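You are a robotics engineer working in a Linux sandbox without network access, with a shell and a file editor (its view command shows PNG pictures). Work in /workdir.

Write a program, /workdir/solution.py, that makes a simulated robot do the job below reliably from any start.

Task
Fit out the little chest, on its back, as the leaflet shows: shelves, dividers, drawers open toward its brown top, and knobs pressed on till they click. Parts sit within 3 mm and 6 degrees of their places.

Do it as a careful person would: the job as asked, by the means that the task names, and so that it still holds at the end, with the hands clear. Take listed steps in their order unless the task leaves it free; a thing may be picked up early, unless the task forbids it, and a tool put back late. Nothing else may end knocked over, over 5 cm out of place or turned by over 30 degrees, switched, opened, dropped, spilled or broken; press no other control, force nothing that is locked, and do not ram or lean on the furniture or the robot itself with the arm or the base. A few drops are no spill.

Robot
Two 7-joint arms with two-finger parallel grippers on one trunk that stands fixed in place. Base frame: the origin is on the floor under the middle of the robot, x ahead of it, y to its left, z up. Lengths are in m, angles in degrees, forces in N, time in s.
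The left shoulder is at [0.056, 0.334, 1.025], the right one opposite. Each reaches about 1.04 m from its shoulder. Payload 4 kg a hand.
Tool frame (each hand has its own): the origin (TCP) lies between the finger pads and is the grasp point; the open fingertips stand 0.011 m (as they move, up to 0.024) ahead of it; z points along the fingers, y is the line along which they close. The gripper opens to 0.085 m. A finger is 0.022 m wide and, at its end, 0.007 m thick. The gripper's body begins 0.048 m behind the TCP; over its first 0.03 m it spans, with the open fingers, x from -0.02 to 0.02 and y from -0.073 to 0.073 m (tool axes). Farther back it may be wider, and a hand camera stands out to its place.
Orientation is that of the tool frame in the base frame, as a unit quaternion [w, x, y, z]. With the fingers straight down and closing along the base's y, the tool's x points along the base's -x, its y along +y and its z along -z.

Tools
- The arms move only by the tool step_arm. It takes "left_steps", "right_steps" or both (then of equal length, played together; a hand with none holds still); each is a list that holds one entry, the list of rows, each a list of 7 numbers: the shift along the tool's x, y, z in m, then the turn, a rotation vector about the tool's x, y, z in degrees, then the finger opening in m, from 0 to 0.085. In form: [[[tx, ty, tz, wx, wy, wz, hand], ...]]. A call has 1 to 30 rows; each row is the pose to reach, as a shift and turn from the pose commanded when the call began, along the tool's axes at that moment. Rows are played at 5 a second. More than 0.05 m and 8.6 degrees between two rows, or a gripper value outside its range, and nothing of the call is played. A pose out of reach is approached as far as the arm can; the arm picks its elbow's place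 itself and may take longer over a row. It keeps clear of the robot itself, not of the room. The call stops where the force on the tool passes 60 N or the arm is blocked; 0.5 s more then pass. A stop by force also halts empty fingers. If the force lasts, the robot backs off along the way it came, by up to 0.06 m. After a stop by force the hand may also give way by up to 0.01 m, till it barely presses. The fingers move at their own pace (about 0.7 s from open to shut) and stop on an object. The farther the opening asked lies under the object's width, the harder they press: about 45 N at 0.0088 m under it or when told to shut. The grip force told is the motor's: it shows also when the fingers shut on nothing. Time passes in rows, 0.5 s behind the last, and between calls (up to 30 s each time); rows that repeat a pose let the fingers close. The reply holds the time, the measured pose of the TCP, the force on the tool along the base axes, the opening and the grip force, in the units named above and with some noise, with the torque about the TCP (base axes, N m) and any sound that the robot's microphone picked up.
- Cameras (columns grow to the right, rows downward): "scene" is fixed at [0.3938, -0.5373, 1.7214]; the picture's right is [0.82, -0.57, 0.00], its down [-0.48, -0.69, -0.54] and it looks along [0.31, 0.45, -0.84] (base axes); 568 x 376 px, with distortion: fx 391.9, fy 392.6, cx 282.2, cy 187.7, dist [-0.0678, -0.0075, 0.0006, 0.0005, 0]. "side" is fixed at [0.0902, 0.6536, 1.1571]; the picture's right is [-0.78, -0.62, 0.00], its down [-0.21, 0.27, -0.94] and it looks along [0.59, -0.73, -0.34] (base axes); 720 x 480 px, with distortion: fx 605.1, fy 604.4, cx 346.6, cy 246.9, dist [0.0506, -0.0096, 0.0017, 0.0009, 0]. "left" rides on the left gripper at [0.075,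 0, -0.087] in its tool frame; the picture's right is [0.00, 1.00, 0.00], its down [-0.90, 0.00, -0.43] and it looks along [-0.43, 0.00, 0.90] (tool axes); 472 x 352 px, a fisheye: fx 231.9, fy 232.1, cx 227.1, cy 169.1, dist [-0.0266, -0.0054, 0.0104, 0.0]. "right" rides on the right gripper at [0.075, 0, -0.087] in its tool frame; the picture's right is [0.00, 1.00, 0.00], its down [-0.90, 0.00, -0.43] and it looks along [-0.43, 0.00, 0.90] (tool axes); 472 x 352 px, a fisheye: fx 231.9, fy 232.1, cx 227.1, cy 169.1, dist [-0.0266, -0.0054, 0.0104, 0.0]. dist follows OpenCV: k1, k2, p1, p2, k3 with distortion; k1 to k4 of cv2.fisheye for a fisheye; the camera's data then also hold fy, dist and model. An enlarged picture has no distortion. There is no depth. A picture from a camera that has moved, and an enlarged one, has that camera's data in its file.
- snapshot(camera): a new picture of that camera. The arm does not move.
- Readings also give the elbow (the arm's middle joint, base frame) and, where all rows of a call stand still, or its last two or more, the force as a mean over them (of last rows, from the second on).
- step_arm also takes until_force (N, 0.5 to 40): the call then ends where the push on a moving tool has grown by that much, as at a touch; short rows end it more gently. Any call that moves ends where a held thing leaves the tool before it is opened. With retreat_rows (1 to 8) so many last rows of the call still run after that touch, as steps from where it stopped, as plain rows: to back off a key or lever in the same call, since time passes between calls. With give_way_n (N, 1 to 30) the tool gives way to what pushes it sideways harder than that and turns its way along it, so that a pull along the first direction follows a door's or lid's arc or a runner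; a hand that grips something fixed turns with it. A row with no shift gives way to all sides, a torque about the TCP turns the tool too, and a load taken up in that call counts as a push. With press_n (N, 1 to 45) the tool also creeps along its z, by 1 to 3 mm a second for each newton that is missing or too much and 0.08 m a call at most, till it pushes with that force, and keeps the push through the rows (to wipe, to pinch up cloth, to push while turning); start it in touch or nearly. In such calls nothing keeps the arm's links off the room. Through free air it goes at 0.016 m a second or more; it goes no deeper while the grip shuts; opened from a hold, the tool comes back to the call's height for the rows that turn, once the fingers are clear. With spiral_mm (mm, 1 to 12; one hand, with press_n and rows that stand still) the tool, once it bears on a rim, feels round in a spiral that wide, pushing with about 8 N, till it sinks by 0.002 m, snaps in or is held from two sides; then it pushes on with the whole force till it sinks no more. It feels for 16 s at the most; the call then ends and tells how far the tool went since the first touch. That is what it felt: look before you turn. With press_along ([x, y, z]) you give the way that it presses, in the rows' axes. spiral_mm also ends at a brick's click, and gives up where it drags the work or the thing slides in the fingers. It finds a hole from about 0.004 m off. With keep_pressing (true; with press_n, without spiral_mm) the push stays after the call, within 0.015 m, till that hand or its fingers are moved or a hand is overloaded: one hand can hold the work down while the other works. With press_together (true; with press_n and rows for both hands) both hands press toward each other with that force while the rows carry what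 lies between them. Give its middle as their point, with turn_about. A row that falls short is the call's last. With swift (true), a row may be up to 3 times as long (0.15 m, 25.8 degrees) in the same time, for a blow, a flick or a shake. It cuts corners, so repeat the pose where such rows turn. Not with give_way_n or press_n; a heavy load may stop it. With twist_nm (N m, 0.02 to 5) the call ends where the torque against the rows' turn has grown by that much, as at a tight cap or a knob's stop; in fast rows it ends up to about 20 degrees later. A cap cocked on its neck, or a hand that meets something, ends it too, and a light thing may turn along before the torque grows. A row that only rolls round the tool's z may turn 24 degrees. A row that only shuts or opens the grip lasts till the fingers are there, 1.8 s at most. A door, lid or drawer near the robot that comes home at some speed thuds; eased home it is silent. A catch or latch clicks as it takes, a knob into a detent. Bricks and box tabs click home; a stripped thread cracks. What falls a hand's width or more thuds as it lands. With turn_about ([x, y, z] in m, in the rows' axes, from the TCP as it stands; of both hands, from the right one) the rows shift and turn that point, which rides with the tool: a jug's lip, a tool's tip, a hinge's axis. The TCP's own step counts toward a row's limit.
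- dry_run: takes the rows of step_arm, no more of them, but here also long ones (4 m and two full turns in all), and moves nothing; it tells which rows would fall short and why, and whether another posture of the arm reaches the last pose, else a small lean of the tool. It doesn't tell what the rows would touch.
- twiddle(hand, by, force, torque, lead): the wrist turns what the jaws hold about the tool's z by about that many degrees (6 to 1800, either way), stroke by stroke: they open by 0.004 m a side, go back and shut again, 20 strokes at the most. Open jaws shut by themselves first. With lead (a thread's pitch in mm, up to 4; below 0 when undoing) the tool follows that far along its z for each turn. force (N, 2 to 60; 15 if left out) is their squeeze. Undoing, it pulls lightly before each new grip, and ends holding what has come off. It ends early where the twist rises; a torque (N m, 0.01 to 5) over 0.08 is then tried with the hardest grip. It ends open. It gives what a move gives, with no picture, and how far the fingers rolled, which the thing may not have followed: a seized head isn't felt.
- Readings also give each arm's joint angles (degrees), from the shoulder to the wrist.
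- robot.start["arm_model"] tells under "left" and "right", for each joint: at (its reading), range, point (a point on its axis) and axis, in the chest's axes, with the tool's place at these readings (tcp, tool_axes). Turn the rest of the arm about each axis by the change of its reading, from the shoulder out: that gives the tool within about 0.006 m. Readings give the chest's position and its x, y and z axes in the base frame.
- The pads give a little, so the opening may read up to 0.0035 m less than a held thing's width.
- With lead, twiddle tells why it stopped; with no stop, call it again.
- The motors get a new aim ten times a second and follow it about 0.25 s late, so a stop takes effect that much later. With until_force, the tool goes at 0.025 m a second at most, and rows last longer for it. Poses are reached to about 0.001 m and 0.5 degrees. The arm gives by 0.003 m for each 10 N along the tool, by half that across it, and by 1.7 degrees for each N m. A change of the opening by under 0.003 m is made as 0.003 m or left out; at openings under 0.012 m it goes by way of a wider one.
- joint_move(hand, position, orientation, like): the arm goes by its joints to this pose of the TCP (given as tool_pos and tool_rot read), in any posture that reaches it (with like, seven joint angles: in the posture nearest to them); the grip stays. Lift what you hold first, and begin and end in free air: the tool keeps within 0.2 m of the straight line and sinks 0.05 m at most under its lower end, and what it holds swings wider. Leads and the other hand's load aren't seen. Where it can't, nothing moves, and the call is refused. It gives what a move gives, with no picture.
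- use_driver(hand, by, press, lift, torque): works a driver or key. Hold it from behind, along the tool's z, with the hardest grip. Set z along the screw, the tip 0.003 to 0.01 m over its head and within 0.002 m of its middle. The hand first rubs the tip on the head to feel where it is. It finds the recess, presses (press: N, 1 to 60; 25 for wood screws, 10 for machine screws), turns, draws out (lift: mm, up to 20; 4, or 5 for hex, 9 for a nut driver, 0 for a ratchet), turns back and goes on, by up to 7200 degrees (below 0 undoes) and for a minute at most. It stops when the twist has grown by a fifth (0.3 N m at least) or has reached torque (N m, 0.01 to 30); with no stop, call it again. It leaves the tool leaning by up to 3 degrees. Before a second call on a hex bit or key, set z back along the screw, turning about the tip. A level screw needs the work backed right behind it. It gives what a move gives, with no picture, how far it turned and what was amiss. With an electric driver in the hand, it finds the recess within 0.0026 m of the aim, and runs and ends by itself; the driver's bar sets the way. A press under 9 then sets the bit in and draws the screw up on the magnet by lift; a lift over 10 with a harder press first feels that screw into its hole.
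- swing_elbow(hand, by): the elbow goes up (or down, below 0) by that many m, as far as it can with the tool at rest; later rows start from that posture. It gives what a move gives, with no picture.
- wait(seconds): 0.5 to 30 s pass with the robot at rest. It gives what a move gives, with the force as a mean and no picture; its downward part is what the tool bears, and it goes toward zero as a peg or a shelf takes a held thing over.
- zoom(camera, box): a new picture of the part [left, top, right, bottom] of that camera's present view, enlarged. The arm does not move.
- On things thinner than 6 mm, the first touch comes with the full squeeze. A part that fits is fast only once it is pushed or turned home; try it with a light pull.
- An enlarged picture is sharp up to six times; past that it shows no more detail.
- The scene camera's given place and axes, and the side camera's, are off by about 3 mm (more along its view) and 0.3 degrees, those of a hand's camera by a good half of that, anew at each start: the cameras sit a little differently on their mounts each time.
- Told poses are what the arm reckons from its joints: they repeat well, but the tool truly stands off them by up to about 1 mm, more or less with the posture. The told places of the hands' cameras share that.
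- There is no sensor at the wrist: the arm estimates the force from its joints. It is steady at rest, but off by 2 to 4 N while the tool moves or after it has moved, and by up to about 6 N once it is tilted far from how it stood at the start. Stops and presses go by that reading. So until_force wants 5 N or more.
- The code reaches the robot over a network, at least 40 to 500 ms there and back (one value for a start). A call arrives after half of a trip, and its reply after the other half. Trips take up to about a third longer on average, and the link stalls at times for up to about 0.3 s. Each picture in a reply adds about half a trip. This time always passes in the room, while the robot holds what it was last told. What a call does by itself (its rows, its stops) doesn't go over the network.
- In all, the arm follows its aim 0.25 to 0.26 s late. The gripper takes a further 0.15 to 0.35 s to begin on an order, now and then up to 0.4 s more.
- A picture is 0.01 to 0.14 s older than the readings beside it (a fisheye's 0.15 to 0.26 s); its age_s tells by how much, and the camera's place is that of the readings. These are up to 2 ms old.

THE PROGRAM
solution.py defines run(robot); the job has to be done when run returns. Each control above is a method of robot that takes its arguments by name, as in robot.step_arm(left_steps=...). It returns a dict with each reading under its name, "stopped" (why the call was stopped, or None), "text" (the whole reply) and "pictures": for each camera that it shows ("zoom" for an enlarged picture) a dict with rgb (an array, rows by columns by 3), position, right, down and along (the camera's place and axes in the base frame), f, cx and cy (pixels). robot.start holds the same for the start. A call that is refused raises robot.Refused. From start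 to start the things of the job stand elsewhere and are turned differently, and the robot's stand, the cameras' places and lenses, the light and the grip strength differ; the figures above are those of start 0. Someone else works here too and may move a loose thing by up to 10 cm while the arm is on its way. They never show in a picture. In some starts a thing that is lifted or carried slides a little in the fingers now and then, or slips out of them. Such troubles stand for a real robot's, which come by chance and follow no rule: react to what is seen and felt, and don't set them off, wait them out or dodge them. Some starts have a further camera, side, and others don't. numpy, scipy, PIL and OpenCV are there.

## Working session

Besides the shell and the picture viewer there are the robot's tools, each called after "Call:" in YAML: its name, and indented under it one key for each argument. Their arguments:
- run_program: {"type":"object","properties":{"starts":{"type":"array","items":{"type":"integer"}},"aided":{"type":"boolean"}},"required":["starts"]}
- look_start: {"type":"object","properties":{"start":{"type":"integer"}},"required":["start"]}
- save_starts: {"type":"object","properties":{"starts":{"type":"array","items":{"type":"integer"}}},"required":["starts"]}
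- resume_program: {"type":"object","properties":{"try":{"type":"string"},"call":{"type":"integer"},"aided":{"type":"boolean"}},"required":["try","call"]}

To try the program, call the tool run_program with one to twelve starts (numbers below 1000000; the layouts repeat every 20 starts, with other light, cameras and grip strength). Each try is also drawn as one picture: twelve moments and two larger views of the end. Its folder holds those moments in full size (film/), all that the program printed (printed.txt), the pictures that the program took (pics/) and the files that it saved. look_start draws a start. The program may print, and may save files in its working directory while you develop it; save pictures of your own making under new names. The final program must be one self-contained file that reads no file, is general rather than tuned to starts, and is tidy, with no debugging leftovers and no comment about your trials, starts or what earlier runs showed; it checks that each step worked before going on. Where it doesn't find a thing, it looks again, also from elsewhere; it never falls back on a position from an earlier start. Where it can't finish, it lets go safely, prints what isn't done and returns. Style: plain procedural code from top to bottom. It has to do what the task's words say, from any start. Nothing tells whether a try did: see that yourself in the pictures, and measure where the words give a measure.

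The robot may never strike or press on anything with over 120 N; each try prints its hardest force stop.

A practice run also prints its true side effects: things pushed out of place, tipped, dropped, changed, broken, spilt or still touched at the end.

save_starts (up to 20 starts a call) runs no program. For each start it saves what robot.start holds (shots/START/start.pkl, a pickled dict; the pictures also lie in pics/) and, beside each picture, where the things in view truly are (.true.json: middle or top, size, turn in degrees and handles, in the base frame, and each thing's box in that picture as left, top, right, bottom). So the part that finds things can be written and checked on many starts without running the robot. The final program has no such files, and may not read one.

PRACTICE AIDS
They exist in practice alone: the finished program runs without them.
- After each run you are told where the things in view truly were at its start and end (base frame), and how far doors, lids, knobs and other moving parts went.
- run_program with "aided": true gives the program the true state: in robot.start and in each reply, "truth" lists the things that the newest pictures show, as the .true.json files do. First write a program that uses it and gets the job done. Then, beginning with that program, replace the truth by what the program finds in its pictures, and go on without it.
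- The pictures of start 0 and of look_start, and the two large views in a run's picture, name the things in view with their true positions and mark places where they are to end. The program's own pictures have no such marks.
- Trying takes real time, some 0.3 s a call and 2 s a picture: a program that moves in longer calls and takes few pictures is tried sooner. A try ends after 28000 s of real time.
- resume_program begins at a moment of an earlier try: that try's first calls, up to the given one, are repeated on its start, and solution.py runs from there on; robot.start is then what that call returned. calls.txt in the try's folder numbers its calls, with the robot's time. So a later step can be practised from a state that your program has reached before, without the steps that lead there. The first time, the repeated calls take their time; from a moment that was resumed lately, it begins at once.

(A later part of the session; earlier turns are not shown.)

```bash
cd /workdir && cat src/d_plan.py
```

```text
# ---------------------------------------------------------------- choosing how to hold a part

TILTS = (-35, -25, -16, -8, 0, 8, 16, 25, 35, 45)
HOVER, SLACK, TIGHT = 0.02, 0.007, 0.003


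def tool_frame(tip, closing, back, width):
    """The tool's pose with its fingertips' middle at a point, closing along one direction and reaching in from another."""
    return frame(tip + back * fingertip(width), np.c_[np.cross(closing, -back), closing, -back])


def side_grasps(part):
    """Grasps across a board or a drawer, from each of its sides, with the fingers tilted more or less."""
    ways = []
    for closing, quarter, tilt in product((X, -X, Y, -Y, Z, -Z), range(0, 360, 90), TILTS):
        width = 2 * np.abs(closing) @ part.half
        if width > 0.08:
            continue
        out, along, back = about(closing, quarter + np.array([0, 90, tilt])) @ (X if closing[2] else Z)
        deep, long = np.abs([out, along]) @ part.half
        thin = min(deep, long) if tilt == 45 else deep
        room = 2 * thin - min(0.007, thin) - 0.001 - 0.011 * abs(np.sin(np.radians(tilt)))
        bite = min(0.008, room / np.cos(np.radians(tilt)))
        shifts = [0, -0.4 * long, 0.4 * long] if long > 0.05 or part.name == "divider" else [0]
        by_edges = part.kind == "board" and width > 0.01
        rolls = (0, -5, 5, -9, 9, -13, 13) if part.kind == "board" and quarter == 0 and not by_edges else (0,)
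        for shift, roll in product([long - min(0.007, long)] if tilt == 45 else shifts, rolls):
            anchor = out * (deep - min(0.007, deep)) + along * shift
            pose = tool_frame(anchor - back * bite, closing, back, width)
            cost = (tilt / 30) ** 2 + (roll / 7) ** 2 + 0.8 * (shift != 0) + 2 * (width > 0.07) + 3 * (quarter != 0)
            ways.append((turned(pose, roll * X, anchor), pose, width, cost, by_edges))
    return ways


def peg_grasps(part):
    """Grasps on a drawer's peg, with the fingertips resting on its front, for one that stands far off."""
    ways = []
    for yaw, tilt in product(range(0, 360, 20), (-45, -35, -25, 25, 35, 45)):
        closing = about(Z, yaw) @ Y
        back = about(closing, tilt) @ Z
        tip = (part.half[2] - 0.0012) * Z + 0.0005 * unit(back * (1, 1, 0)) + 0.011 * unit(Z - back * back[2])
        pose = tool_frame(tip, closing, back, 2 * PEG_RADIUS)
        ways.append((pose, pose, 2 * PEG_RADIUS, 6.0, True))
    return ways


def skew_grasps(part):
    """Grasps across a drawer with one finger lower than the other, for one that lies far off."""
    ways = []
    for closing, side, roll, tilt, end in product((Y, -Y, Z, -Z), (-1, 1), (-25, -15, 15, 25), (-16, 0, 16), (-1, 1)):
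        out, angle = side * np.cross(X, closing), np.radians(abs(roll))
        across, deep = np.abs([closing, out]) @ part.half
        bite = 0.009 + across * np.tan(angle)
        width = 2 * across * np.cos(angle) + (2 * bite - 0.009) * np.sin(angle)
        anchor = out * (deep - bite) + end * max(0.4 * part.half[0], 0.016) * X
        pose = turned(tool_frame(anchor, closing, about(closing, tilt) @ out, width), roll * X, anchor)
        ways.append((pose, pose, round(width, 3), 9 + (roll / 15) ** 2, True))
    return ways


def knob_grasps():
    """Grasps across a knob's head, and by its ends for one that lies hemmed in."""
    sides = [(Y, about(Y, quarter + tilt) @ Z, (tilt / 30) ** 2 + 1.5 * (quarter != 0))
             for quarter, tilt in product(range(0, 360, 90), TILTS)]
    ways = []
    for closing, back, cost in sides + [(Z, X, 5.0), (-Z, X, 5.0)]:
        for bite, shift, extra in ((0.004, 0, 0), (0.004, 0.005, 2), (0.004, -0.005, 2), (-0.0015, 0, 3)):
            if bite > 0 or back[2] > 0.65:
                pose = tool_frame(np.cross(closing, back) * shift - back * bite, closing, back, 2 * HEAD_RADIUS)
                ways.append((pose, pose, 2 * HEAD_RADIUS, cost + extra, closing is not Y))
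    return ways


@lru_cache(None)
def grasps(name):
    """Ways to hold a part, in its frame: the tool's pose as it grips and once the part is free, the width, a cost,
    and whether the grasp only serves to move the part about."""
    part = next(part for part in S.parts if part.name == name)
    ways = knob_grasps() if part.kind == "knob" else side_grasps(part)
    if part.kind == "drawer":
        ways += peg_grasps(part) + skew_grasps(part)
    gripping, carrying, width, cost, makeshift = map(np.array, zip(*ways))
    return SimpleNamespace(gripping=gripping, carrying=carrying, width=width, cost=cost, makeshift=makeshift)


def clearance(poses, openings, boxes, most=0.008):
    """How far the hand stays from the boxes at each pose."""
    room = np.zeros(len(poses))
    for opening in np.unique(openings):
        for chunk in np.array_split(np.flatnonzero(openings == opening), 1 + len(poses) // 500):
            room[chunk] = gap(carry(poses[chunk], hand_points(opening)), boxes, most)
    return room


def open_for(width, slack=SLACK):
    return np.minimum(width + 2 * slack, FULL_OPEN)


def entry_height(part):
    """How far above its place a part first meets the chest or the peg."""
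    return {"knob": PEG_HEIGHT, "divider": DIVIDER[2]}.get(part.name, DEPTH)


def taking_cost(hand, part, poses, tools, widths, slack=SLACK):
    """The cost of each grasp (columns) on the part at each of the poses (rows), for taking it up or setting it down.
    With less than the usual slack, the fingers may graze things."""
    tools, widths = poses[:, None] @ tools, np.broadcast_to(widths, (len(poses), len(widths)))
    graze, openings = (SLACK - slack) / 3, open_for(widths, slack)
    cost = strain(hand, raised(tools, 0.012)) + np.where(np.abs(tools[..., 2, 1]) < 0.85, 4 * np.abs(tools[..., 2, 1]), np.inf)
    cost += 8 * np.maximum(side_of(hand) * (S.bench[1, 3] - tools[..., 1, 3]) - 0.1, 0)
    wrists = tools[..., :2, 3] - WRIST * tools[..., :2, 2]
    cost[np.linalg.norm(wrists - rest_pose(other(hand))[:2, 3], axis=-1) < 0.23] = np.inf
    able = np.isfinite(cost)
    floor = np.minimum(*(clearance(tools[able], opening[able], ground_boxes()) for opening in (widths, openings)))
    cost[able] += np.where(floor > 0.0002 - graze, 0, np.inf)
    able = np.isfinite(cost)
    room = np.minimum(*(clearance(withdrawn(tools[able], up), openings[able], obstacles(part)) for up in (0, 0.025)))
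    cost[able] += np.where(room > 0.001 - graze, ((0.008 - room) / 0.004) ** 2, np.inf)
    return cost


def spare_height(part, tools, widths):
    """How far above its place the fingers have to let the part go, to keep clear of its neighbours."""
    spare = np.full(len(tools), np.inf)
    for height in np.arange(0, {"divider": 0.0021, "knob": 0.0001}.get(part.name, 0.031), 0.002):
        left = np.flatnonzero(np.isinf(spare))
        spare[left[clearance(raised(tools[left], height), widths[left] + SLACK, obstacles(part)) > 0.0015]] = height
    return spare


def fitting_cost(hand, part, goals, ways):
    """The cost of each grasp (columns) for fitting the part at each of the goals (rows)."""
    tools = goals[:, None] @ ways.carrying
    cost = np.maximum(strain(hand, tools), strain(hand, raised(tools, entry_height(part) + HOVER)))
    eye = (tools @ S.mount[hand])[..., :3, 3] - raised(goals, part.half[2])[:, None, :3, 3]
    cost += (np.maximum(np.degrees(np.arccos(unit(eye)[..., 2])) - 45, 0) / 8) ** 2 + np.where(ways.makeshift, np.inf, 0)
    cost += np.where(tools[..., 2, 2] < -0.8, 0, np.inf)
    if part.kind == "knob":
        cost += 2 * dot(tools[..., :3, 1], unit((watch_pose(other(hand))[:3, 3] - tools[..., :3, 3]) * (1, 1, 0))) ** 2
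    able = np.isfinite(cost)
    cost[able] += spare_height(part, tools[able], np.broadcast_to(ways.width, cost.shape)[able]) / 0.015
    return cost


def alike_poses(part, pose):
    """The poses in which the part looks the same."""
    return pose @ frame(R=about(Z, np.arange(0, 360, {"knob": 15, "board": 180, "drawer": 360}[part.kind])))


def resting_places(part):
    """Poses in which the part could be set down on free spots of the mat."""
    spots = carry(S.bench, grid(np.arange(-0.11, 0.13, 0.02), np.arange(-0.38, 0.39, 0.02), [MAT_Z + 0.008]))
    room = gap(spots[:, None], obstacles(part), 0.1) - 0.1 * np.abs(spots[:, 0] - 0.55)
    places = []
    for side in (-1, 1):
        mine = side * (spots[:, 1] - S.bench[1, 3]) > 0
        for spot in distinct(frame(spots[mine]), room[mine], 3, 0.07):
            for R in STANCES[part.kind][:1 if part.kind == "board" else None]:
                middle = spot[:3, 3] + (np.abs(R[2]) @ part.half - 0.008) * Z
                places += list(frame(middle, about(Z, np.arange(0, 360, 30)) @ R))
    places = np.array(places)
    points = carry(places, skin([(np.eye(4), part.half)], 0.012))
    on_mat = np.ptp(ground(points.reshape(-1, 3)).reshape(len(places), -1), axis=1) == 0
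    return places[on_mat & (gap(points, obstacles(part)) > 0.012)]


def meeting(hand, grasp, width, ways, ending):
    """For a board held in a grasp: a cost, the grasp in which the other hand can take it over, and its pose for that."""
    taker, opening = other(hand), open_for(SHELF[1])
    angles = np.degrees(np.arccos(np.clip(ways.carrying[:, :3, 2] @ grasp[:3, 2], -1, 1)))
    cost = np.where((angles > 60) & (angles < 120), ending.min(0) + ways.cost, np.inf)
    for way in np.argsort(cost)[:min(np.isfinite(cost).sum(), 40)]:
        second = ways.carrying[way]
        room = min(gap(carry(second, hand_points(opening)), hand_at(grasp, open_for(width))),
                   gap(carry(grasp, hand_points(open_for(width))), hand_at(second, opening)))
        z, y = -unit(grasp[:3, 2] + second[:3, 2]), side_of(hand) * unit(second[:3, 2] - grasp[:3, 2])
        turns = turn(grid([0], (-15, 0, 15), (-30, -15, 0, 15, 30))) @ np.array([np.cross(y, z), y, z])
        poses = frame(S.chest[:3, 3] + (-0.03, 0, 0.16), turns)
        effort = strain(hand, poses @ grasp) + np.maximum(*(strain(taker, poses @ second @ frame(-d * Z)) for d in (0, 0.08)))
        if room > 0.012 and np.isfinite(effort.min()):
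            return cost[way] + effort.min(), way, poses[effort.argmin()]
    return np.inf, None, None


def plan(part, seats, slack):
    """The hand, the grasp and the target for a part's next move: a seat, or else the other hand or a spot on the mat."""
    ways, sources = grasps(part.name), alike_poses(part, part.pose)
    if part.kind == "board" and not part.racked:
        sources = np.r_[sources, sources @ frame(R=about(X, 180))]
    goals = np.concatenate([alike_poses(part, seat.pose) for seat in seats])
    doubt = np.random.default_rng(part.misses).uniform(0, 3 * max(part.misses - 1, 0), len(ways.cost))
    take = {hand: taking_cost(hand, part, sources, ways.gripping, ways.width, slack) + ways.cost + doubt for hand in HANDS}
    ending = {hand: fitting_cost(hand, part, goals, ways) for hand in HANDS}

    def job(hand, way, target, seat=None, passing=None):
        return SimpleNamespace(hand=hand, source=sources[take[hand][:, way].argmin()], target=target, seat=seat, passing=passing,
                               gripping=ways.gripping[way], carrying=ways.carrying[way], width=ways.width[way], slack=slack)

    def cheapest(costs):
        totals = np.array([take[hand].min(0) + costs[hand] for hand in HANDS])
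        h, target, way = np.unravel_index(totals.argmin(), totals.shape)
        return totals.min(), HANDS[h], way, target

    def seat_of(goal):
        return goals[goal], seats[goal * len(seats) // len(goals)]

    cost, hand, way, goal = cheapest(ending)
    options = [] if part.adrift and part.kind == "drawer" else [(cost, job(hand, way, *seat_of(goal)))]
    if options and cost < 12:
        return options[0][1]
    for hand in HANDS if part.kind == "board" else ():
        first = take[hand].min(0)
        for way in np.argsort(first)[:min(np.isfinite(first).sum(), 12)]:
            cost, second, pose = meeting(hand, ways.carrying[way], ways.width[way], ways, ending[other(hand)])
            if pose is not None:
                passing = SimpleNamespace(pose=pose, grasp=ways.carrying[second], width=ways.width[second])
                options.append((first[way] + cost, job(hand, way, *seat_of(ending[other(hand)][:, second].argmin()), passing)))
    places = resting_places(part)
    there = {hand: taking_cost(hand, part, places, ways.carrying, ways.width) for hand in HANDS}
    onward = ending
    for _ in range(3):
        rest = np.min([(there[hand] + ways.cost + onward[hand].min(0)).min(1) for hand in HANDS], 0)
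        staging = {hand: there[hand] + rest[:, None] + 5 for hand in HANDS}
        onward = {hand: np.r_[ending[hand], staging[hand]] for hand in HANDS}
    cost, hand, way, place = cheapest(staging)
    cost, best = min(options + [(cost, job(hand, way, places[place]))], key=lambda option: option[0])
    return best if np.isfinite(cost) else None


def pointing():
    """Poses of the shut fingers, turned and tilted in various ways, with their lowest point at the origin."""
    angles = grid(np.arange(0, 360, 15), TILTS[:-1])
    R = about(Z, angles[:, 0]) @ DOWN @ about(Y, angles[:, 1])
    return frame(R[:, :, 0] * 0.011 * np.sign(np.round(R[:, 2, :1], 3)) - R[:, :, 2] * fingertip(0), R)


def pushing_room(poses, shift, boxes):
    """How far the shut hand stays from the boxes, before and after a shift from each pose."""
    return np.minimum(*(clearance(T, np.zeros(len(T)), boxes) for T in (poses, shifted(poses, shift))))


def plan_shove(part):
    """Poses of the shut fingers beside a part, and a shift that pushes it to a freer and nearer spot; or None twice."""
    ways, solid = grasps(part.name), part_boxes(part, part.pose)
    shifts = np.multiply.outer((0.02, 0.045), about(Z, np.arange(0, 360, 30)) @ X).reshape(-1, 3)
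    shifts = shifts[vacant(part, shifted(part.pose, shifts / 2)) & vacant(part, shifted(part.pose, shifts))]
    goals = shifted(part.pose, shifts)
    handy = np.min([taking_cost(hand, part, goals, ways.gripping, ways.width).min(1) for hand in HANDS], 0)
    home = carry(S.bench, np.array([(-0.06, -0.25, 0), (-0.06, 0.25, 0)]))
    far = np.linalg.norm(goals[:, None, :3, 3] - home, axis=-1).min(1)
    middle = np.r_[part.pose[:2, 3], min(part.pose[2, 3], corners(part, part.pose)[:, 2].min() + 0.012)]
    for shift, aside in product(shifts[np.argsort(np.minimum(handy, 15) + 60 * far)], (0, -0.007, 0.007)):
        track = middle + aside * np.cross(Z, unit(shift)) - np.outer(np.arange(0.006, 0.12, 0.003), unit(shift))
        poses = shifted(pointing()[:, None], track)
        poses = poses[np.arange(len(poses)), (gap(carry(poses, hand_points(0)), solid) > 0.004).argmax(1)]
        room = pushing_room(poses, shift, obstacles(part) + ground_boxes())
        able = (room > 0.001) & np.isfinite(np.minimum(*(strain(hand, raised(poses, 0.02)) for hand in HANDS)))
        if able.any():
            return poses[able], shift
    return None, None


def leaflet():
    """The seats in the chest, in the order in which they are to be filled."""
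    across = about(Z, -90)
    seats = [("shelf", frame((*place, -SHELF[2] / 2), across)) for place in SHELF_PLACES]
    seats += [("divider", frame((*place, -DIVIDER[2] / 2))) for place in DIVIDER_PLACES]
    drawers = [(colour, frame((*place, DRAWER_SEAT), across)) for colour, _, place in DRAWERS]
    seats += drawers + [("knob", raised(pose, KNOB_SEAT)) for _, pose in drawers]
    return [SimpleNamespace(name=name, pose=S.chest @ pose, part=None) for name, pose in seats]
```

```bash
cd /workdir && cat src/e_work.py
```

```text
# ---------------------------------------------------------------- handling parts

PECK = 0.003


def rise(hand, by):
    """Lift the load straight up, or draw the fingers out from round a part."""
    start, heights = S.aim[hand], np.r_[np.arange(0.004, by, 0.008), by, by]
    play(hand, list(within_reach(hand, raised(start, heights) if S.load[hand] else withdrawn(start, heights[:, None]))))


def let_go(hand):
    """Open the fingers a little and lift them clear."""
    load, S.load[hand] = S.load[hand], None
    load.part.pose = squared(load.part, tool(hand) @ load.hold)
    load.part.spot, load.part.adrift = load.part.pose[:3, 3], False
    grip(hand, min(load.width + SLACK, FULL_OPEN))
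    rise(hand, 0.035)


def lost(hand):
    """Whether the hand is without a load; one that has slipped out is to be looked for under the hand."""
    load = S.load[hand]
    if load and not holding(hand):
        S.load[hand], load.part.pose, load.part.spot = None, None, (tool(hand) @ load.hold)[:3, 3]
        load.part.spot[2] = S.chest[2, 3] - 0.03
        log("LOST", load.part.name, np.round(load.part.spot, 3))  #DBG
        rise(hand, 0.04)
    return S.load[hand] is None


def close_on(hand, part, goal, hold, width):
    """Reach to a pose and shut the fingers on the part; False, with the fingers open, if they don't get it."""
    move(hand, goal, step=0.005, rest=1, until_force=10)
    miss, opening = difference(goal, tool(hand))[:3], S.opening[hand]
    if np.linalg.norm(miss) < 0.0045:
        if 0.75 * width - 0.0025 < grip(hand, 0) < width + 0.004:
            S.load[hand] = SimpleNamespace(part=part, hold=shifted(hold, -miss * (1, 0, 1)), width=width)
            return True
        grip(hand, opening)
    return False


def take(part, job):
    """Pick a part up; False if it isn't where it was or the fingers don't get it."""
    hand, part.pose = job.hand, job.source
    part.misses += 1
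    if not travel(hand, withdrawn(part.pose @ job.gripping, 0.03), open_for(job.width, job.slack)):
        return False
    view = picture(hand, corners(part, part.pose, 0.015))
    flat = None if part.adrift else rested(part, part.pose)
    spread = leeway(part, part.pose, flat is not None) * (0.25 if part.adrift else 1)
    pose, backing = fit(part.looks, part.pose, [view], spread, around(part), flat, (0.003, 0.002, 0.001, 0.0006))
    if backing < 0.55:
        pose, backing = polish(part.looks, pose, [view], spread, around(part), part.pose if flat is None else flat)
    log("take", part.name, "backing %.2f" % backing, "moved", dstr(part.pose, pose), "flat", flat is not None)  #DBG
    if backing < max(0.56 - 0.06 * part.misses, 0.3):
        return False
    part.pose, goal = pose, pose @ job.gripping
    move(hand, withdrawn(goal, 0.018))
    if not close_on(hand, part, goal, inverse(job.carrying), job.width):
        rise(hand, 0.03)
        return False
    set_racked(part, False)
    part.misses = 0
    rise(hand, 0.016)
    return not lost(hand)


def slipped(hand, expected, slides, angles):
    """The poses that the load would have if it had slid along the pads and swung between them."""
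    load = S.load[hand]
    pinch = inverse(load.hold) @ frame((fingertip(load.width) - 0.007) * Z)
    return expected @ pinch @ frame(slides[:, None], about(Y, angles)).reshape(-1, 4, 4) @ inverse(pinch)


def check_hold(hand, views):
    """Find from the pictures how the load sits in the fingers, also where it has slid or swung; False if it doesn't show."""
    load, T = S.load[hand], views[0].fix @ tool(hand)
    looks, expected, blockers = load.part.looks, T @ load.hold, in_sight_line(hand)
    closing = np.abs(load.hold[1, :3])
    spread = np.r_[0.0015 - 0.0012 * closing, 0.15 + closing]
    pose, backing = fit(looks, expected, views, spread, blockers)
    if backing < 0.68:
        step = min(np.degrees(0.004 / np.linalg.norm(load.part.half)), 10)
        slides = grid(np.arange(-0.009, 0.0091, 0.0015), [0], np.arange(-0.006, 0.0151, 0.0015))
        poses = slipped(hand, expected, slides, np.arange(-90, 90.1, step))
        spread = np.r_[0.002 - 0.0016 * closing, 0.5 + step * closing]
        starts = [expected] + sift(looks, poses, views, 0.002, None, 20 if load.part.kind == "knob" else 10, 0.002)
        if load.part.kind == "knob":
            offsets = np.arange(-0.006, 0.0061, 0.003)
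            starts += list(slipped(hand, expected, grid(offsets, [0], offsets), np.array([0, -20, 20])))
        fits = [fit(looks, start, views, spread, blockers) for start in starts]
        slid = max(fits, key=lambda found: found[1] - 5 * apart(found[0], expected)[0])
        slid = polish(looks, slid[0], views, spread, blockers)
        if slid[1] > backing + 0.07:
            pose, backing = slid
    log("   hold", load.part.name, "backing %.2f" % backing, dstr(expected, pose))  #DBG
    if backing > 0.5:
        load.hold = inverse(T) @ pose
    return backing > 0.5


def setting_cost(hand, places):
    """The cost of setting the load down at each of the places, as it now sits in the fingers."""
    load = S.load[hand]
    return taking_cost(hand, load.part, places, inverse(load.hold)[None], np.array([load.width]))[:, 0]


def lay_down(hand, goal):
    """Lower the load to the tool's goal or till it bears, and let it go."""
    for force in (8, 14):
        if lost(hand) or sink(hand, goal, force, 0.004) < 0.006:
            break
    if not lost(hand):
        let_go(hand)


def set_down(hand, place):
    """Stand the load on the mat; it stays in the hand if the arm doesn't get there."""
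    load = S.load[hand]
    if travel(hand, raised(place @ inverse(load.hold), 0.035)):
        check_hold(hand, [picture(hand, corners(load.part, tool(hand) @ load.hold, 0.02))])
        goal = place @ inverse(load.hold)
        if np.isinf(setting_cost(hand, place[None])[0]):
            goal = raised(S.aim[hand], -0.05)
        move(hand, raised(goal, max(S.aim[hand][2, 3] - goal[2, 3], 0.03)))
        lay_down(hand, raised(goal, -0.002))


def put_aside(hand):
    """Stand a load that wouldn't go in on the mat, upright if it can be, else as it hangs."""
    load = S.load[hand]
    places = resting_places(load.part)
    cost = setting_cost(hand, places) + 10 * (1 - places[:, 2, 2])
    if np.isinf(cost).all():
        places = frame(places[:, :3, 3], (tool(hand) @ load.hold)[:3, :3])
        places = raised(places, ground(places[:, :3, 3]) - corners(load.part, places)[..., 2].min(1))
        cost = np.minimum(strain(hand, places @ inverse(load.hold)), 100) + apart(places, tool(hand))[0]
    for place in distinct(places, -cost, 3, 0.05, 180):
        if not lost(hand):
            set_down(hand, place)
    lay_down(hand, raised(S.aim[hand], S.bench[2, 3] + TABLE_Z - S.aim[hand][2, 3]))


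def hand_over(hand, passing):
    """Give the load to the other hand; False if it stays where it was or is lost."""
    load, taker = S.load[hand], other(hand)
    back = frame(-0.08 * Z)
    if not (travel(hand, passing.pose @ inverse(load.hold))
            and cross(taker, passing.pose @ passing.grasp @ back, open_for(passing.width))):
        return False
    for distance in (0.06, 0.025):
        if lost(hand) or not check_hold(hand, [picture(taker, corners(load.part, tool(hand) @ load.hold, 0.012))]):
            break
        goal = tool(hand) @ load.hold @ passing.grasp
        move(taker, goal @ frame(-distance * Z), rest=1)
    else:
        if close_on(taker, load.part, goal, inverse(passing.grasp), passing.width):
            S.load[hand] = None
    empty = hand if S.load[taker] else taker
    grip(empty, open_for(load.width if S.load[taker] else passing.width))
    move(empty, S.aim[empty] @ back, step=0.015)
    stand_by(empty, watch_pose(empty))
    return empty == hand


# ---------------------------------------------------------------- fitting parts in

def in_sight_line(hand, but=None):
    """What may hide things while the hand works at the chest."""
    return chest_boxes(S.chest) + loose_boxes(but) + hand_at(tool(hand), S.reading[hand + "_grip_width"])


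def both_views(hand, points):
    """Pictures of the points from the working hand and, with the whole chest, from the other."""
    stand_by(other(hand), watch_pose(other(hand)))
    load = S.load[hand]
    blockers = in_sight_line(hand) + (part_boxes(load.part, tool(hand) @ load.hold) if load else [])
    rim = carry(S.chest, grid((-OUTER[0], OUTER[0]), (-OUTER[1], OUTER[1]), [0]))
    return [aligned(picture(hand, points), blockers), aligned(picture(other(hand), np.r_[points, rim]), blockers)]


def host(seat):
    """The drawer whose peg a knob's seat is on."""
    drawers = [part for part in S.parts if part.kind == "drawer" and part.placed]
    return min(drawers, key=lambda part: apart(part.pose, seat.pose)[0])


def sight(hand, seat, goal):
    """Look at the load and its seat. Returns the tool's pose that would seat it and the load's pose, or None twice."""
    load = S.load[hand]
    part = load.part
    opening = corners(part, raised(goal, entry_height(part)), 0.0)[::2]
    views = both_views(hand, np.r_[corners(part, tool(hand) @ load.hold, 0.008), ball(opening.mean(0), 0.06), opening])
    if lost(hand) or not check_hold(hand, views):
        return None, None
    pose = views[0].fix @ tool(hand) @ load.hold
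    if part.kind == "knob":
        drawer = host(seat)
        drawer.pose, _ = fit(drawer.looks, drawer.pose, views, (0.001, 0.001, 0.001, 0.5, 0.5, 0.5),
                             in_sight_line(hand, drawer) + part_boxes(part, pose))
        seat.pose = drawer.pose @ frame(KNOB_SEAT * Z)
        log("   host", drawer.name, "backing %.2f" % _, np.round((seat.pose[:3, 3] - goal[:3, 3]) * 1000, 1))  #DBG
        goal = frame(seat.pose[:3, 3], goal[:3, :3])
    return inverse(views[0].fix) @ goal @ inverse(load.hold), pose


def line_up(hand, seat, goal):
    """Hold the load over its seat and look, till it hangs as it should. Returns the tool's pose that would seat it, or None."""
    load = S.load[hand]
    seated = goal @ inverse(load.hold)
    for _ in range(3):
        planned = seated
        if not travel(hand, raised(planned, entry_height(load.part) + HOVER)):
            break
        seated, _ = sight(hand, seat, goal)
        if seated is None or apart(seated, planned)[1] < 4:
            return seated
        way = SimpleNamespace(carrying=inverse(load.hold)[None], width=np.array([load.width]), makeshift=False)
        if np.isinf(fitting_cost(hand, load.part, goal[None], way)[0, 0]):
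            break
    return None


def feel_in(hand, seated, height, slack):
    """Tap round the estimate till the load sinks into an opening that lies so high over its seat and leaves that slack
    along the load's x and y. Returns the tool's pose that seats it from there, or None."""
    load = S.load[hand]
    place, lever = seated @ load.hold, np.radians(load.part.half[1::-1]) * (load.part.kind != "knob")
    errors = np.random.default_rng(2).normal(size=(700, 3)) * (0.0008, 0.0008, 0.25)

    def chance(tries):
        off = np.abs(tries[:, None] - errors)
        return (0.5 + 0.5 * np.tanh((slack - off[..., :2] - off[..., 2:] * lever) / 0.0003)).prod(-1)

    belief, offset, chances = np.ones(len(errors)), np.zeros(3), chance(errors)
    for taps in range(10):
        aim = place @ frame((*offset[:2], 0), about(Z, offset[2])) @ inverse(load.hold)
        above = raised(aim, height + 0.003)
        back = raised(S.aim[hand], max(above[2, 3] - S.aim[hand][2, 3], 0))
        tap = raised(aim, height + np.array([0.003, 0, -PECK, -PECK]))
        rows = straight(S.aim[hand], back) + straight(back, above, 0.007) + list(tap)
        if not play(hand, rows, touching=True) or lost(hand):
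            return None
        reached = difference(place, tool(hand) @ load.hold)
        log("   peck", np.round(offset * (1000, 1000, 1), 2), "reached", np.round(reached * ((1000,) * 3 + (1,) * 3) - (0, 0, 1000 * (height - PECK), 0, 0, 0), 2))  #DBG
        if reached[2] - height + PECK < (0.0007 + 0.0001 * taps if load.part.kind == "knob" else 0.00135):
            return aim
        belief *= 1 - 0.85 * chance(reached[None, [0, 1, 5]])[0]
        offset = errors[(chances @ belief).argmax()]
    return None


def sink(hand, goal, force=12, step=0.005):
    """Lower the tool to the goal or till it bears; tells how far above the goal it is."""
    move(hand, goal, step=step, rest=1, touching=True, until_force=force)
    return tool(hand)[2, 3] - goal[2, 3]


def press_till_click(hand, seated):
    """Push down ever harder till the knob clicks; False if it doesn't."""
    for force in (16, 26, 36):
        sink(hand, raised(seated, -0.0005 * force), force, 0.0015)
        if S.clicked:
            break
    return S.clicked


def entered(part, pose, seat):
    """Whether a part at that pose is in a seat or has begun to enter it."""
    off = difference(seat.pose, alike_poses(part, pose)[:, None] @ frame(R=about(Z, (0, 180)))).reshape(-1, 6)
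    straight_in = (np.hypot(off[:, 0], off[:, 1]) < 0.0045) & (np.linalg.norm(off[:, 3:], axis=1) < 12)
    return (straight_in & (off[:, 2] < entry_height(part) - 0.002)).any()


def slide_in(hand, seat, goal, seated):
    """Bring the load from above its seat down to where the fingers can let it go; False if it doesn't get there."""
    load = S.load[hand]
    part, entry = load.part, entry_height(load.part)
    slack = {"shelf": (0.0015, 0.0004), "divider": (0.0007, 1), "knob": (0.0011, 0.0011)}.get(part.name, (0.0008, 0.0008))
    seated = feel_in(hand, seated, entry, slack)
    if part.kind == "knob":
        if S.clicked or seated is not None and press_till_click(hand, seated):
            return True
        _, pose = sight(hand, seat, goal)
        return pose is not None and entered(part, pose, seat)
    if seated is None or sink(hand, raised(seated, entry - 0.012)) > 0.003 or lost(hand):
        return False
    centred, pose = sight(hand, seat, goal)
    log("   inside", pose is not None and dstr(goal, pose))  #DBG
    if pose is None or corners(part, inverse(goal) @ pose)[::2, 2].max() + part.half[2] > entry - 0.005:
        return False
    if part.name == "divider":
        if sink(hand, raised(seated, SLOT + 0.003)) > 0.002 or lost(hand):
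            return False
        seated = feel_in(hand, seated, SLOT, (1, 0.0004))
        if seated is None:
            return False
    if part.kind == "drawer":
        seated = shifted(centred, 0.0006 * S.chest[:3, 1])
    spare = min(spare_height(part, seated[None], np.array([load.width]))[0], 0.03)
    return sink(hand, raised(seated, spare or -0.001)) < (0.004 if part.name == "divider" else 0.02)


def best_fit(part, poses, views, blockers):
    """The best of the fits that start from the poses, or None if the part shows at none."""
    fits = [fit(part.looks, pose, views, (0.001, 0.001, 0.002, 0.5, 0.5, 0.5), blockers) for pose in poses]
    pose, backing = max(fits, key=lambda found: found[1])
    log("   best", part.name, np.round([b for _, b in fits], 2))  #DBG
    return pose if backing > 0.45 else None


def reach_in(part, poses, by):
    """Take shut fingers to just above the handiest of the poses, from which they are to push the part by a vector."""
    room = pushing_room(poses, by, obstacles(part))
    cost = np.array([strain(hand, raised(poses, 0.02)) + 300 * (0.008 - room) + apart(poses, S.aim[hand])[0] for hand in HANDS])
    h, k = np.unravel_index(cost.argmin(), cost.shape)
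    return (HANDS[h], poses[k]) if travel(HANDS[h], raised(poses[k], 0.02), 0) else (None, None)


def push_home(part, seat):
    """Press a part down onto its seat with shut fingers, and tell which hand did it."""
    spot = carry(part.pose, np.array([(0.016 * (part.kind == "drawer"), 0, part.half[2])]))[0]
    by = (seat.pose[2, 3] - part.pose[2, 3]) * Z
    hand, pose = reach_in(part, shifted(pointing(), spot), by)
    if hand:
        move(hand, raised(pose, 0.006))
        if part.kind == "knob":
            press_till_click(hand, shifted(pose, by))
        else:
            sink(hand, shifted(pose, by - 0.006 * Z), 15, 0.003)
        rise(hand, 0.04)
        grip(hand, 0.04, False)
    return hand


def push_along(part, poses, by, step):
    """Lower shut fingers to one of the poses and push the part sideways with them."""
    hand, start = reach_in(part, poses, by)
    if hand:
        if sink(hand, start, 8) < 0.003:
            move(hand, shifted(start, by), step=step, rest=1, touching=True, until_force=8)
            move(hand, shifted(S.aim[hand], -0.006 * unit(by)), step=0.003)
        rise(hand, 0.04)


def shove(part):
    """Push a part that no grasp can get at to a better spot."""
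    poses, shift = plan_shove(part)
    log("SHOVE", part.name, shift)  #DBG
    if shift is not None:
        push_along(part, poses, shift + 0.005 * unit(shift), 0.005)
        part.spot = part.spot + shift / 2


def straighten(seat):
    """See that the dividers beside a drawer's seat stand upright, and push back those that lean over it."""
    middle = seat.pose[:3, 3] - DRAWER_SEAT * Z
    for place in S.seats:
        offset = difference(frame(middle, S.chest[:3, :3]), place.pose)
        if place.name != "divider" or abs(offset[0]) > 0.01 or abs(offset[1]) > 0.05:
            continue
        divider, push = place.part, np.sign(offset[1]) * S.chest[:3, 1]
        for _ in range(3):
            view = look(side_hands(middle), middle, 0.09, 0.22)
            blockers = chest_boxes(S.chest) + loose_boxes(divider)
            pose = view and best_fit(divider, leanings(place.pose), [aligned(view, blockers)], blockers)
            lean = 0.007 if pose is None else dot(place.pose[:3, 3] - pose[:3, 3] - divider.half[2] * pose[:3, 2], push)
            log("lean", "%.1f" % (1000 * lean), "found", float(pose is not None))  #DBG
            if lean < 0.001:
                break
            R = about(push, np.array(TILTS[1:-2]))[:, None] @ S.chest[:3, :3] @ about(Z, np.array([-90, 90])) @ DOWN
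            tip = place.pose[:3, 3] + (divider.half[2] - 0.008) * Z - 0.026 * push
            push_along(divider, frame(tip - R[..., 2] * fingertip(0), R).reshape(-1, 4, 4), 0.013 * push, 0.002)


def see_home(hand, seat, part):
    """Check that a part sits in its seat, and press it down if it stands proud; False if it isn't there or won't go down."""
    goal = frame(seat.pose[:3, 3], level(part.pose)[:3, :3])
    for pushes in range(3):
        views = both_views(hand, np.r_[corners(part, part.pose, 0.008), ball(goal[:3, 3] + part.half[2] * Z, 0.07)])
        poses = raised(goal, np.arange(0, max(part.pose[2, 3] - goal[2, 3], 0) + 0.005, 0.004))
        pose = best_fit(part, np.r_[poses, leanings(goal)] if part.name == "divider" else poses, views, in_sight_line(hand, part))
        part.pose, part.adrift = goal if pose is None and part.kind == "knob" and S.clicked else pose, True
        if part.pose is None:
            break
        log("   seated?", part.name, dstr(goal, part.pose))  #DBG
        if part.pose[2, 3] - goal[2, 3] < 0.002 and (part.kind != "knob" or S.clicked or pushes):
            seat.part, part.placed, S.clicked = part, True, False
            return True
        hand = pushes < 2 and push_home(part, seat) or hand
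    return False


def fit_in(hand, seat, goal):
    """Put the load into its seat and see that it sits there; False if it doesn't."""
    part, S.clicked = S.load[hand].part, False
    for _ in range(2):
        seated = line_up(hand, seat, goal)
        done = seated is not None and slide_in(hand, seat, goal, seated)
        if lost(hand):
            break
        if done:
            let_go(hand)
            return see_home(hand, seat, part)
        rise(hand, max(goal[2, 3] + entry_height(part) + HOVER - (tool(hand) @ S.load[hand].hold)[2, 3], 0.005))
        if lost(hand) or seated is None:
            break
    return False


# ---------------------------------------------------------------- the job

def carry_out(part, job):
    """Take a part and bring it where the job says; True if it is then in its seat."""
    hand = job.hand
    if not take(part, job):
        return False
    if job.seat is None:
        set_down(hand, job.target)
    elif not job.passing or hand_over(hand, job.passing):
        hand = other(hand) if job.passing else hand
        if not lost(hand) and fit_in(hand, job.seat, job.target):
            return True
    if not lost(hand):
        put_aside(hand)
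    return False


def fill_one(name):
    """Fit one more part of that name into a free seat; False if that fails time and again."""
    seats = [seat for seat in S.seats if seat.name == name and seat.part is None]
    for _ in range(12):
        part = next_part(name)
        if part is None:
            return False
        part.tries += 1
        seat = next((seat for seat in seats if entered(part, part.pose, seat)), None)
        if seat and see_home(side_hands(part.spot)[0], seat, part):
            return True
        if part.pose is None:
            continue
        job = plan(part, seats, SLACK) or plan(part, seats, TIGHT)
        log_job(part, job)  #DBG
        if job and job.seat and part.kind == "drawer":
            straighten(job.seat)
        if not job:
            shove(part)
        elif carry_out(part, job):
            return True
    return False


def fit_out():
    """Find the chest and the parts, and go through the leaflet's steps for as long as they succeed."""
    views = find_chest()
    if views is None:
        return
    log("chest", pstr(S.chest), "arm", np.round(S.arm_error["left"] * 1000, 2), [dstr(np.eye(4), S.mount_error[h]) for h in HANDS])  #DBG
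    S.seats = leaflet()
    S.parts = [new_part(seat.name) for seat in S.seats]
    take_stock(views, dict.fromkeys(part.name for part in S.parts))
    for part in S.parts: log("stock", part.name, pstr(part.pose))  #DBG
    for name in [seat.name for seat in S.seats]:
        if not fill_one(name):
            break
        log("DONE", name)  #DBG


def run(robot):
    wake(robot)
    S.chest_looks, S.seats = chest_shape(), []
    try:
        fit_out()
    except robot.Refused as refusal:
        print("A call was refused:", refusal)
    for hand in HANDS:
        if not lost(hand):
            put_aside(hand)
    for hand in HANDS:
        stand_by(hand, rest_pose(hand))
    missing = [seat.name for seat in S.seats if seat.part is None] if S.seats else ["everything, as the chest wasn't found"]
    print("Not done: " + ", ".join(missing) if missing else "The chest is fitted out.")
```

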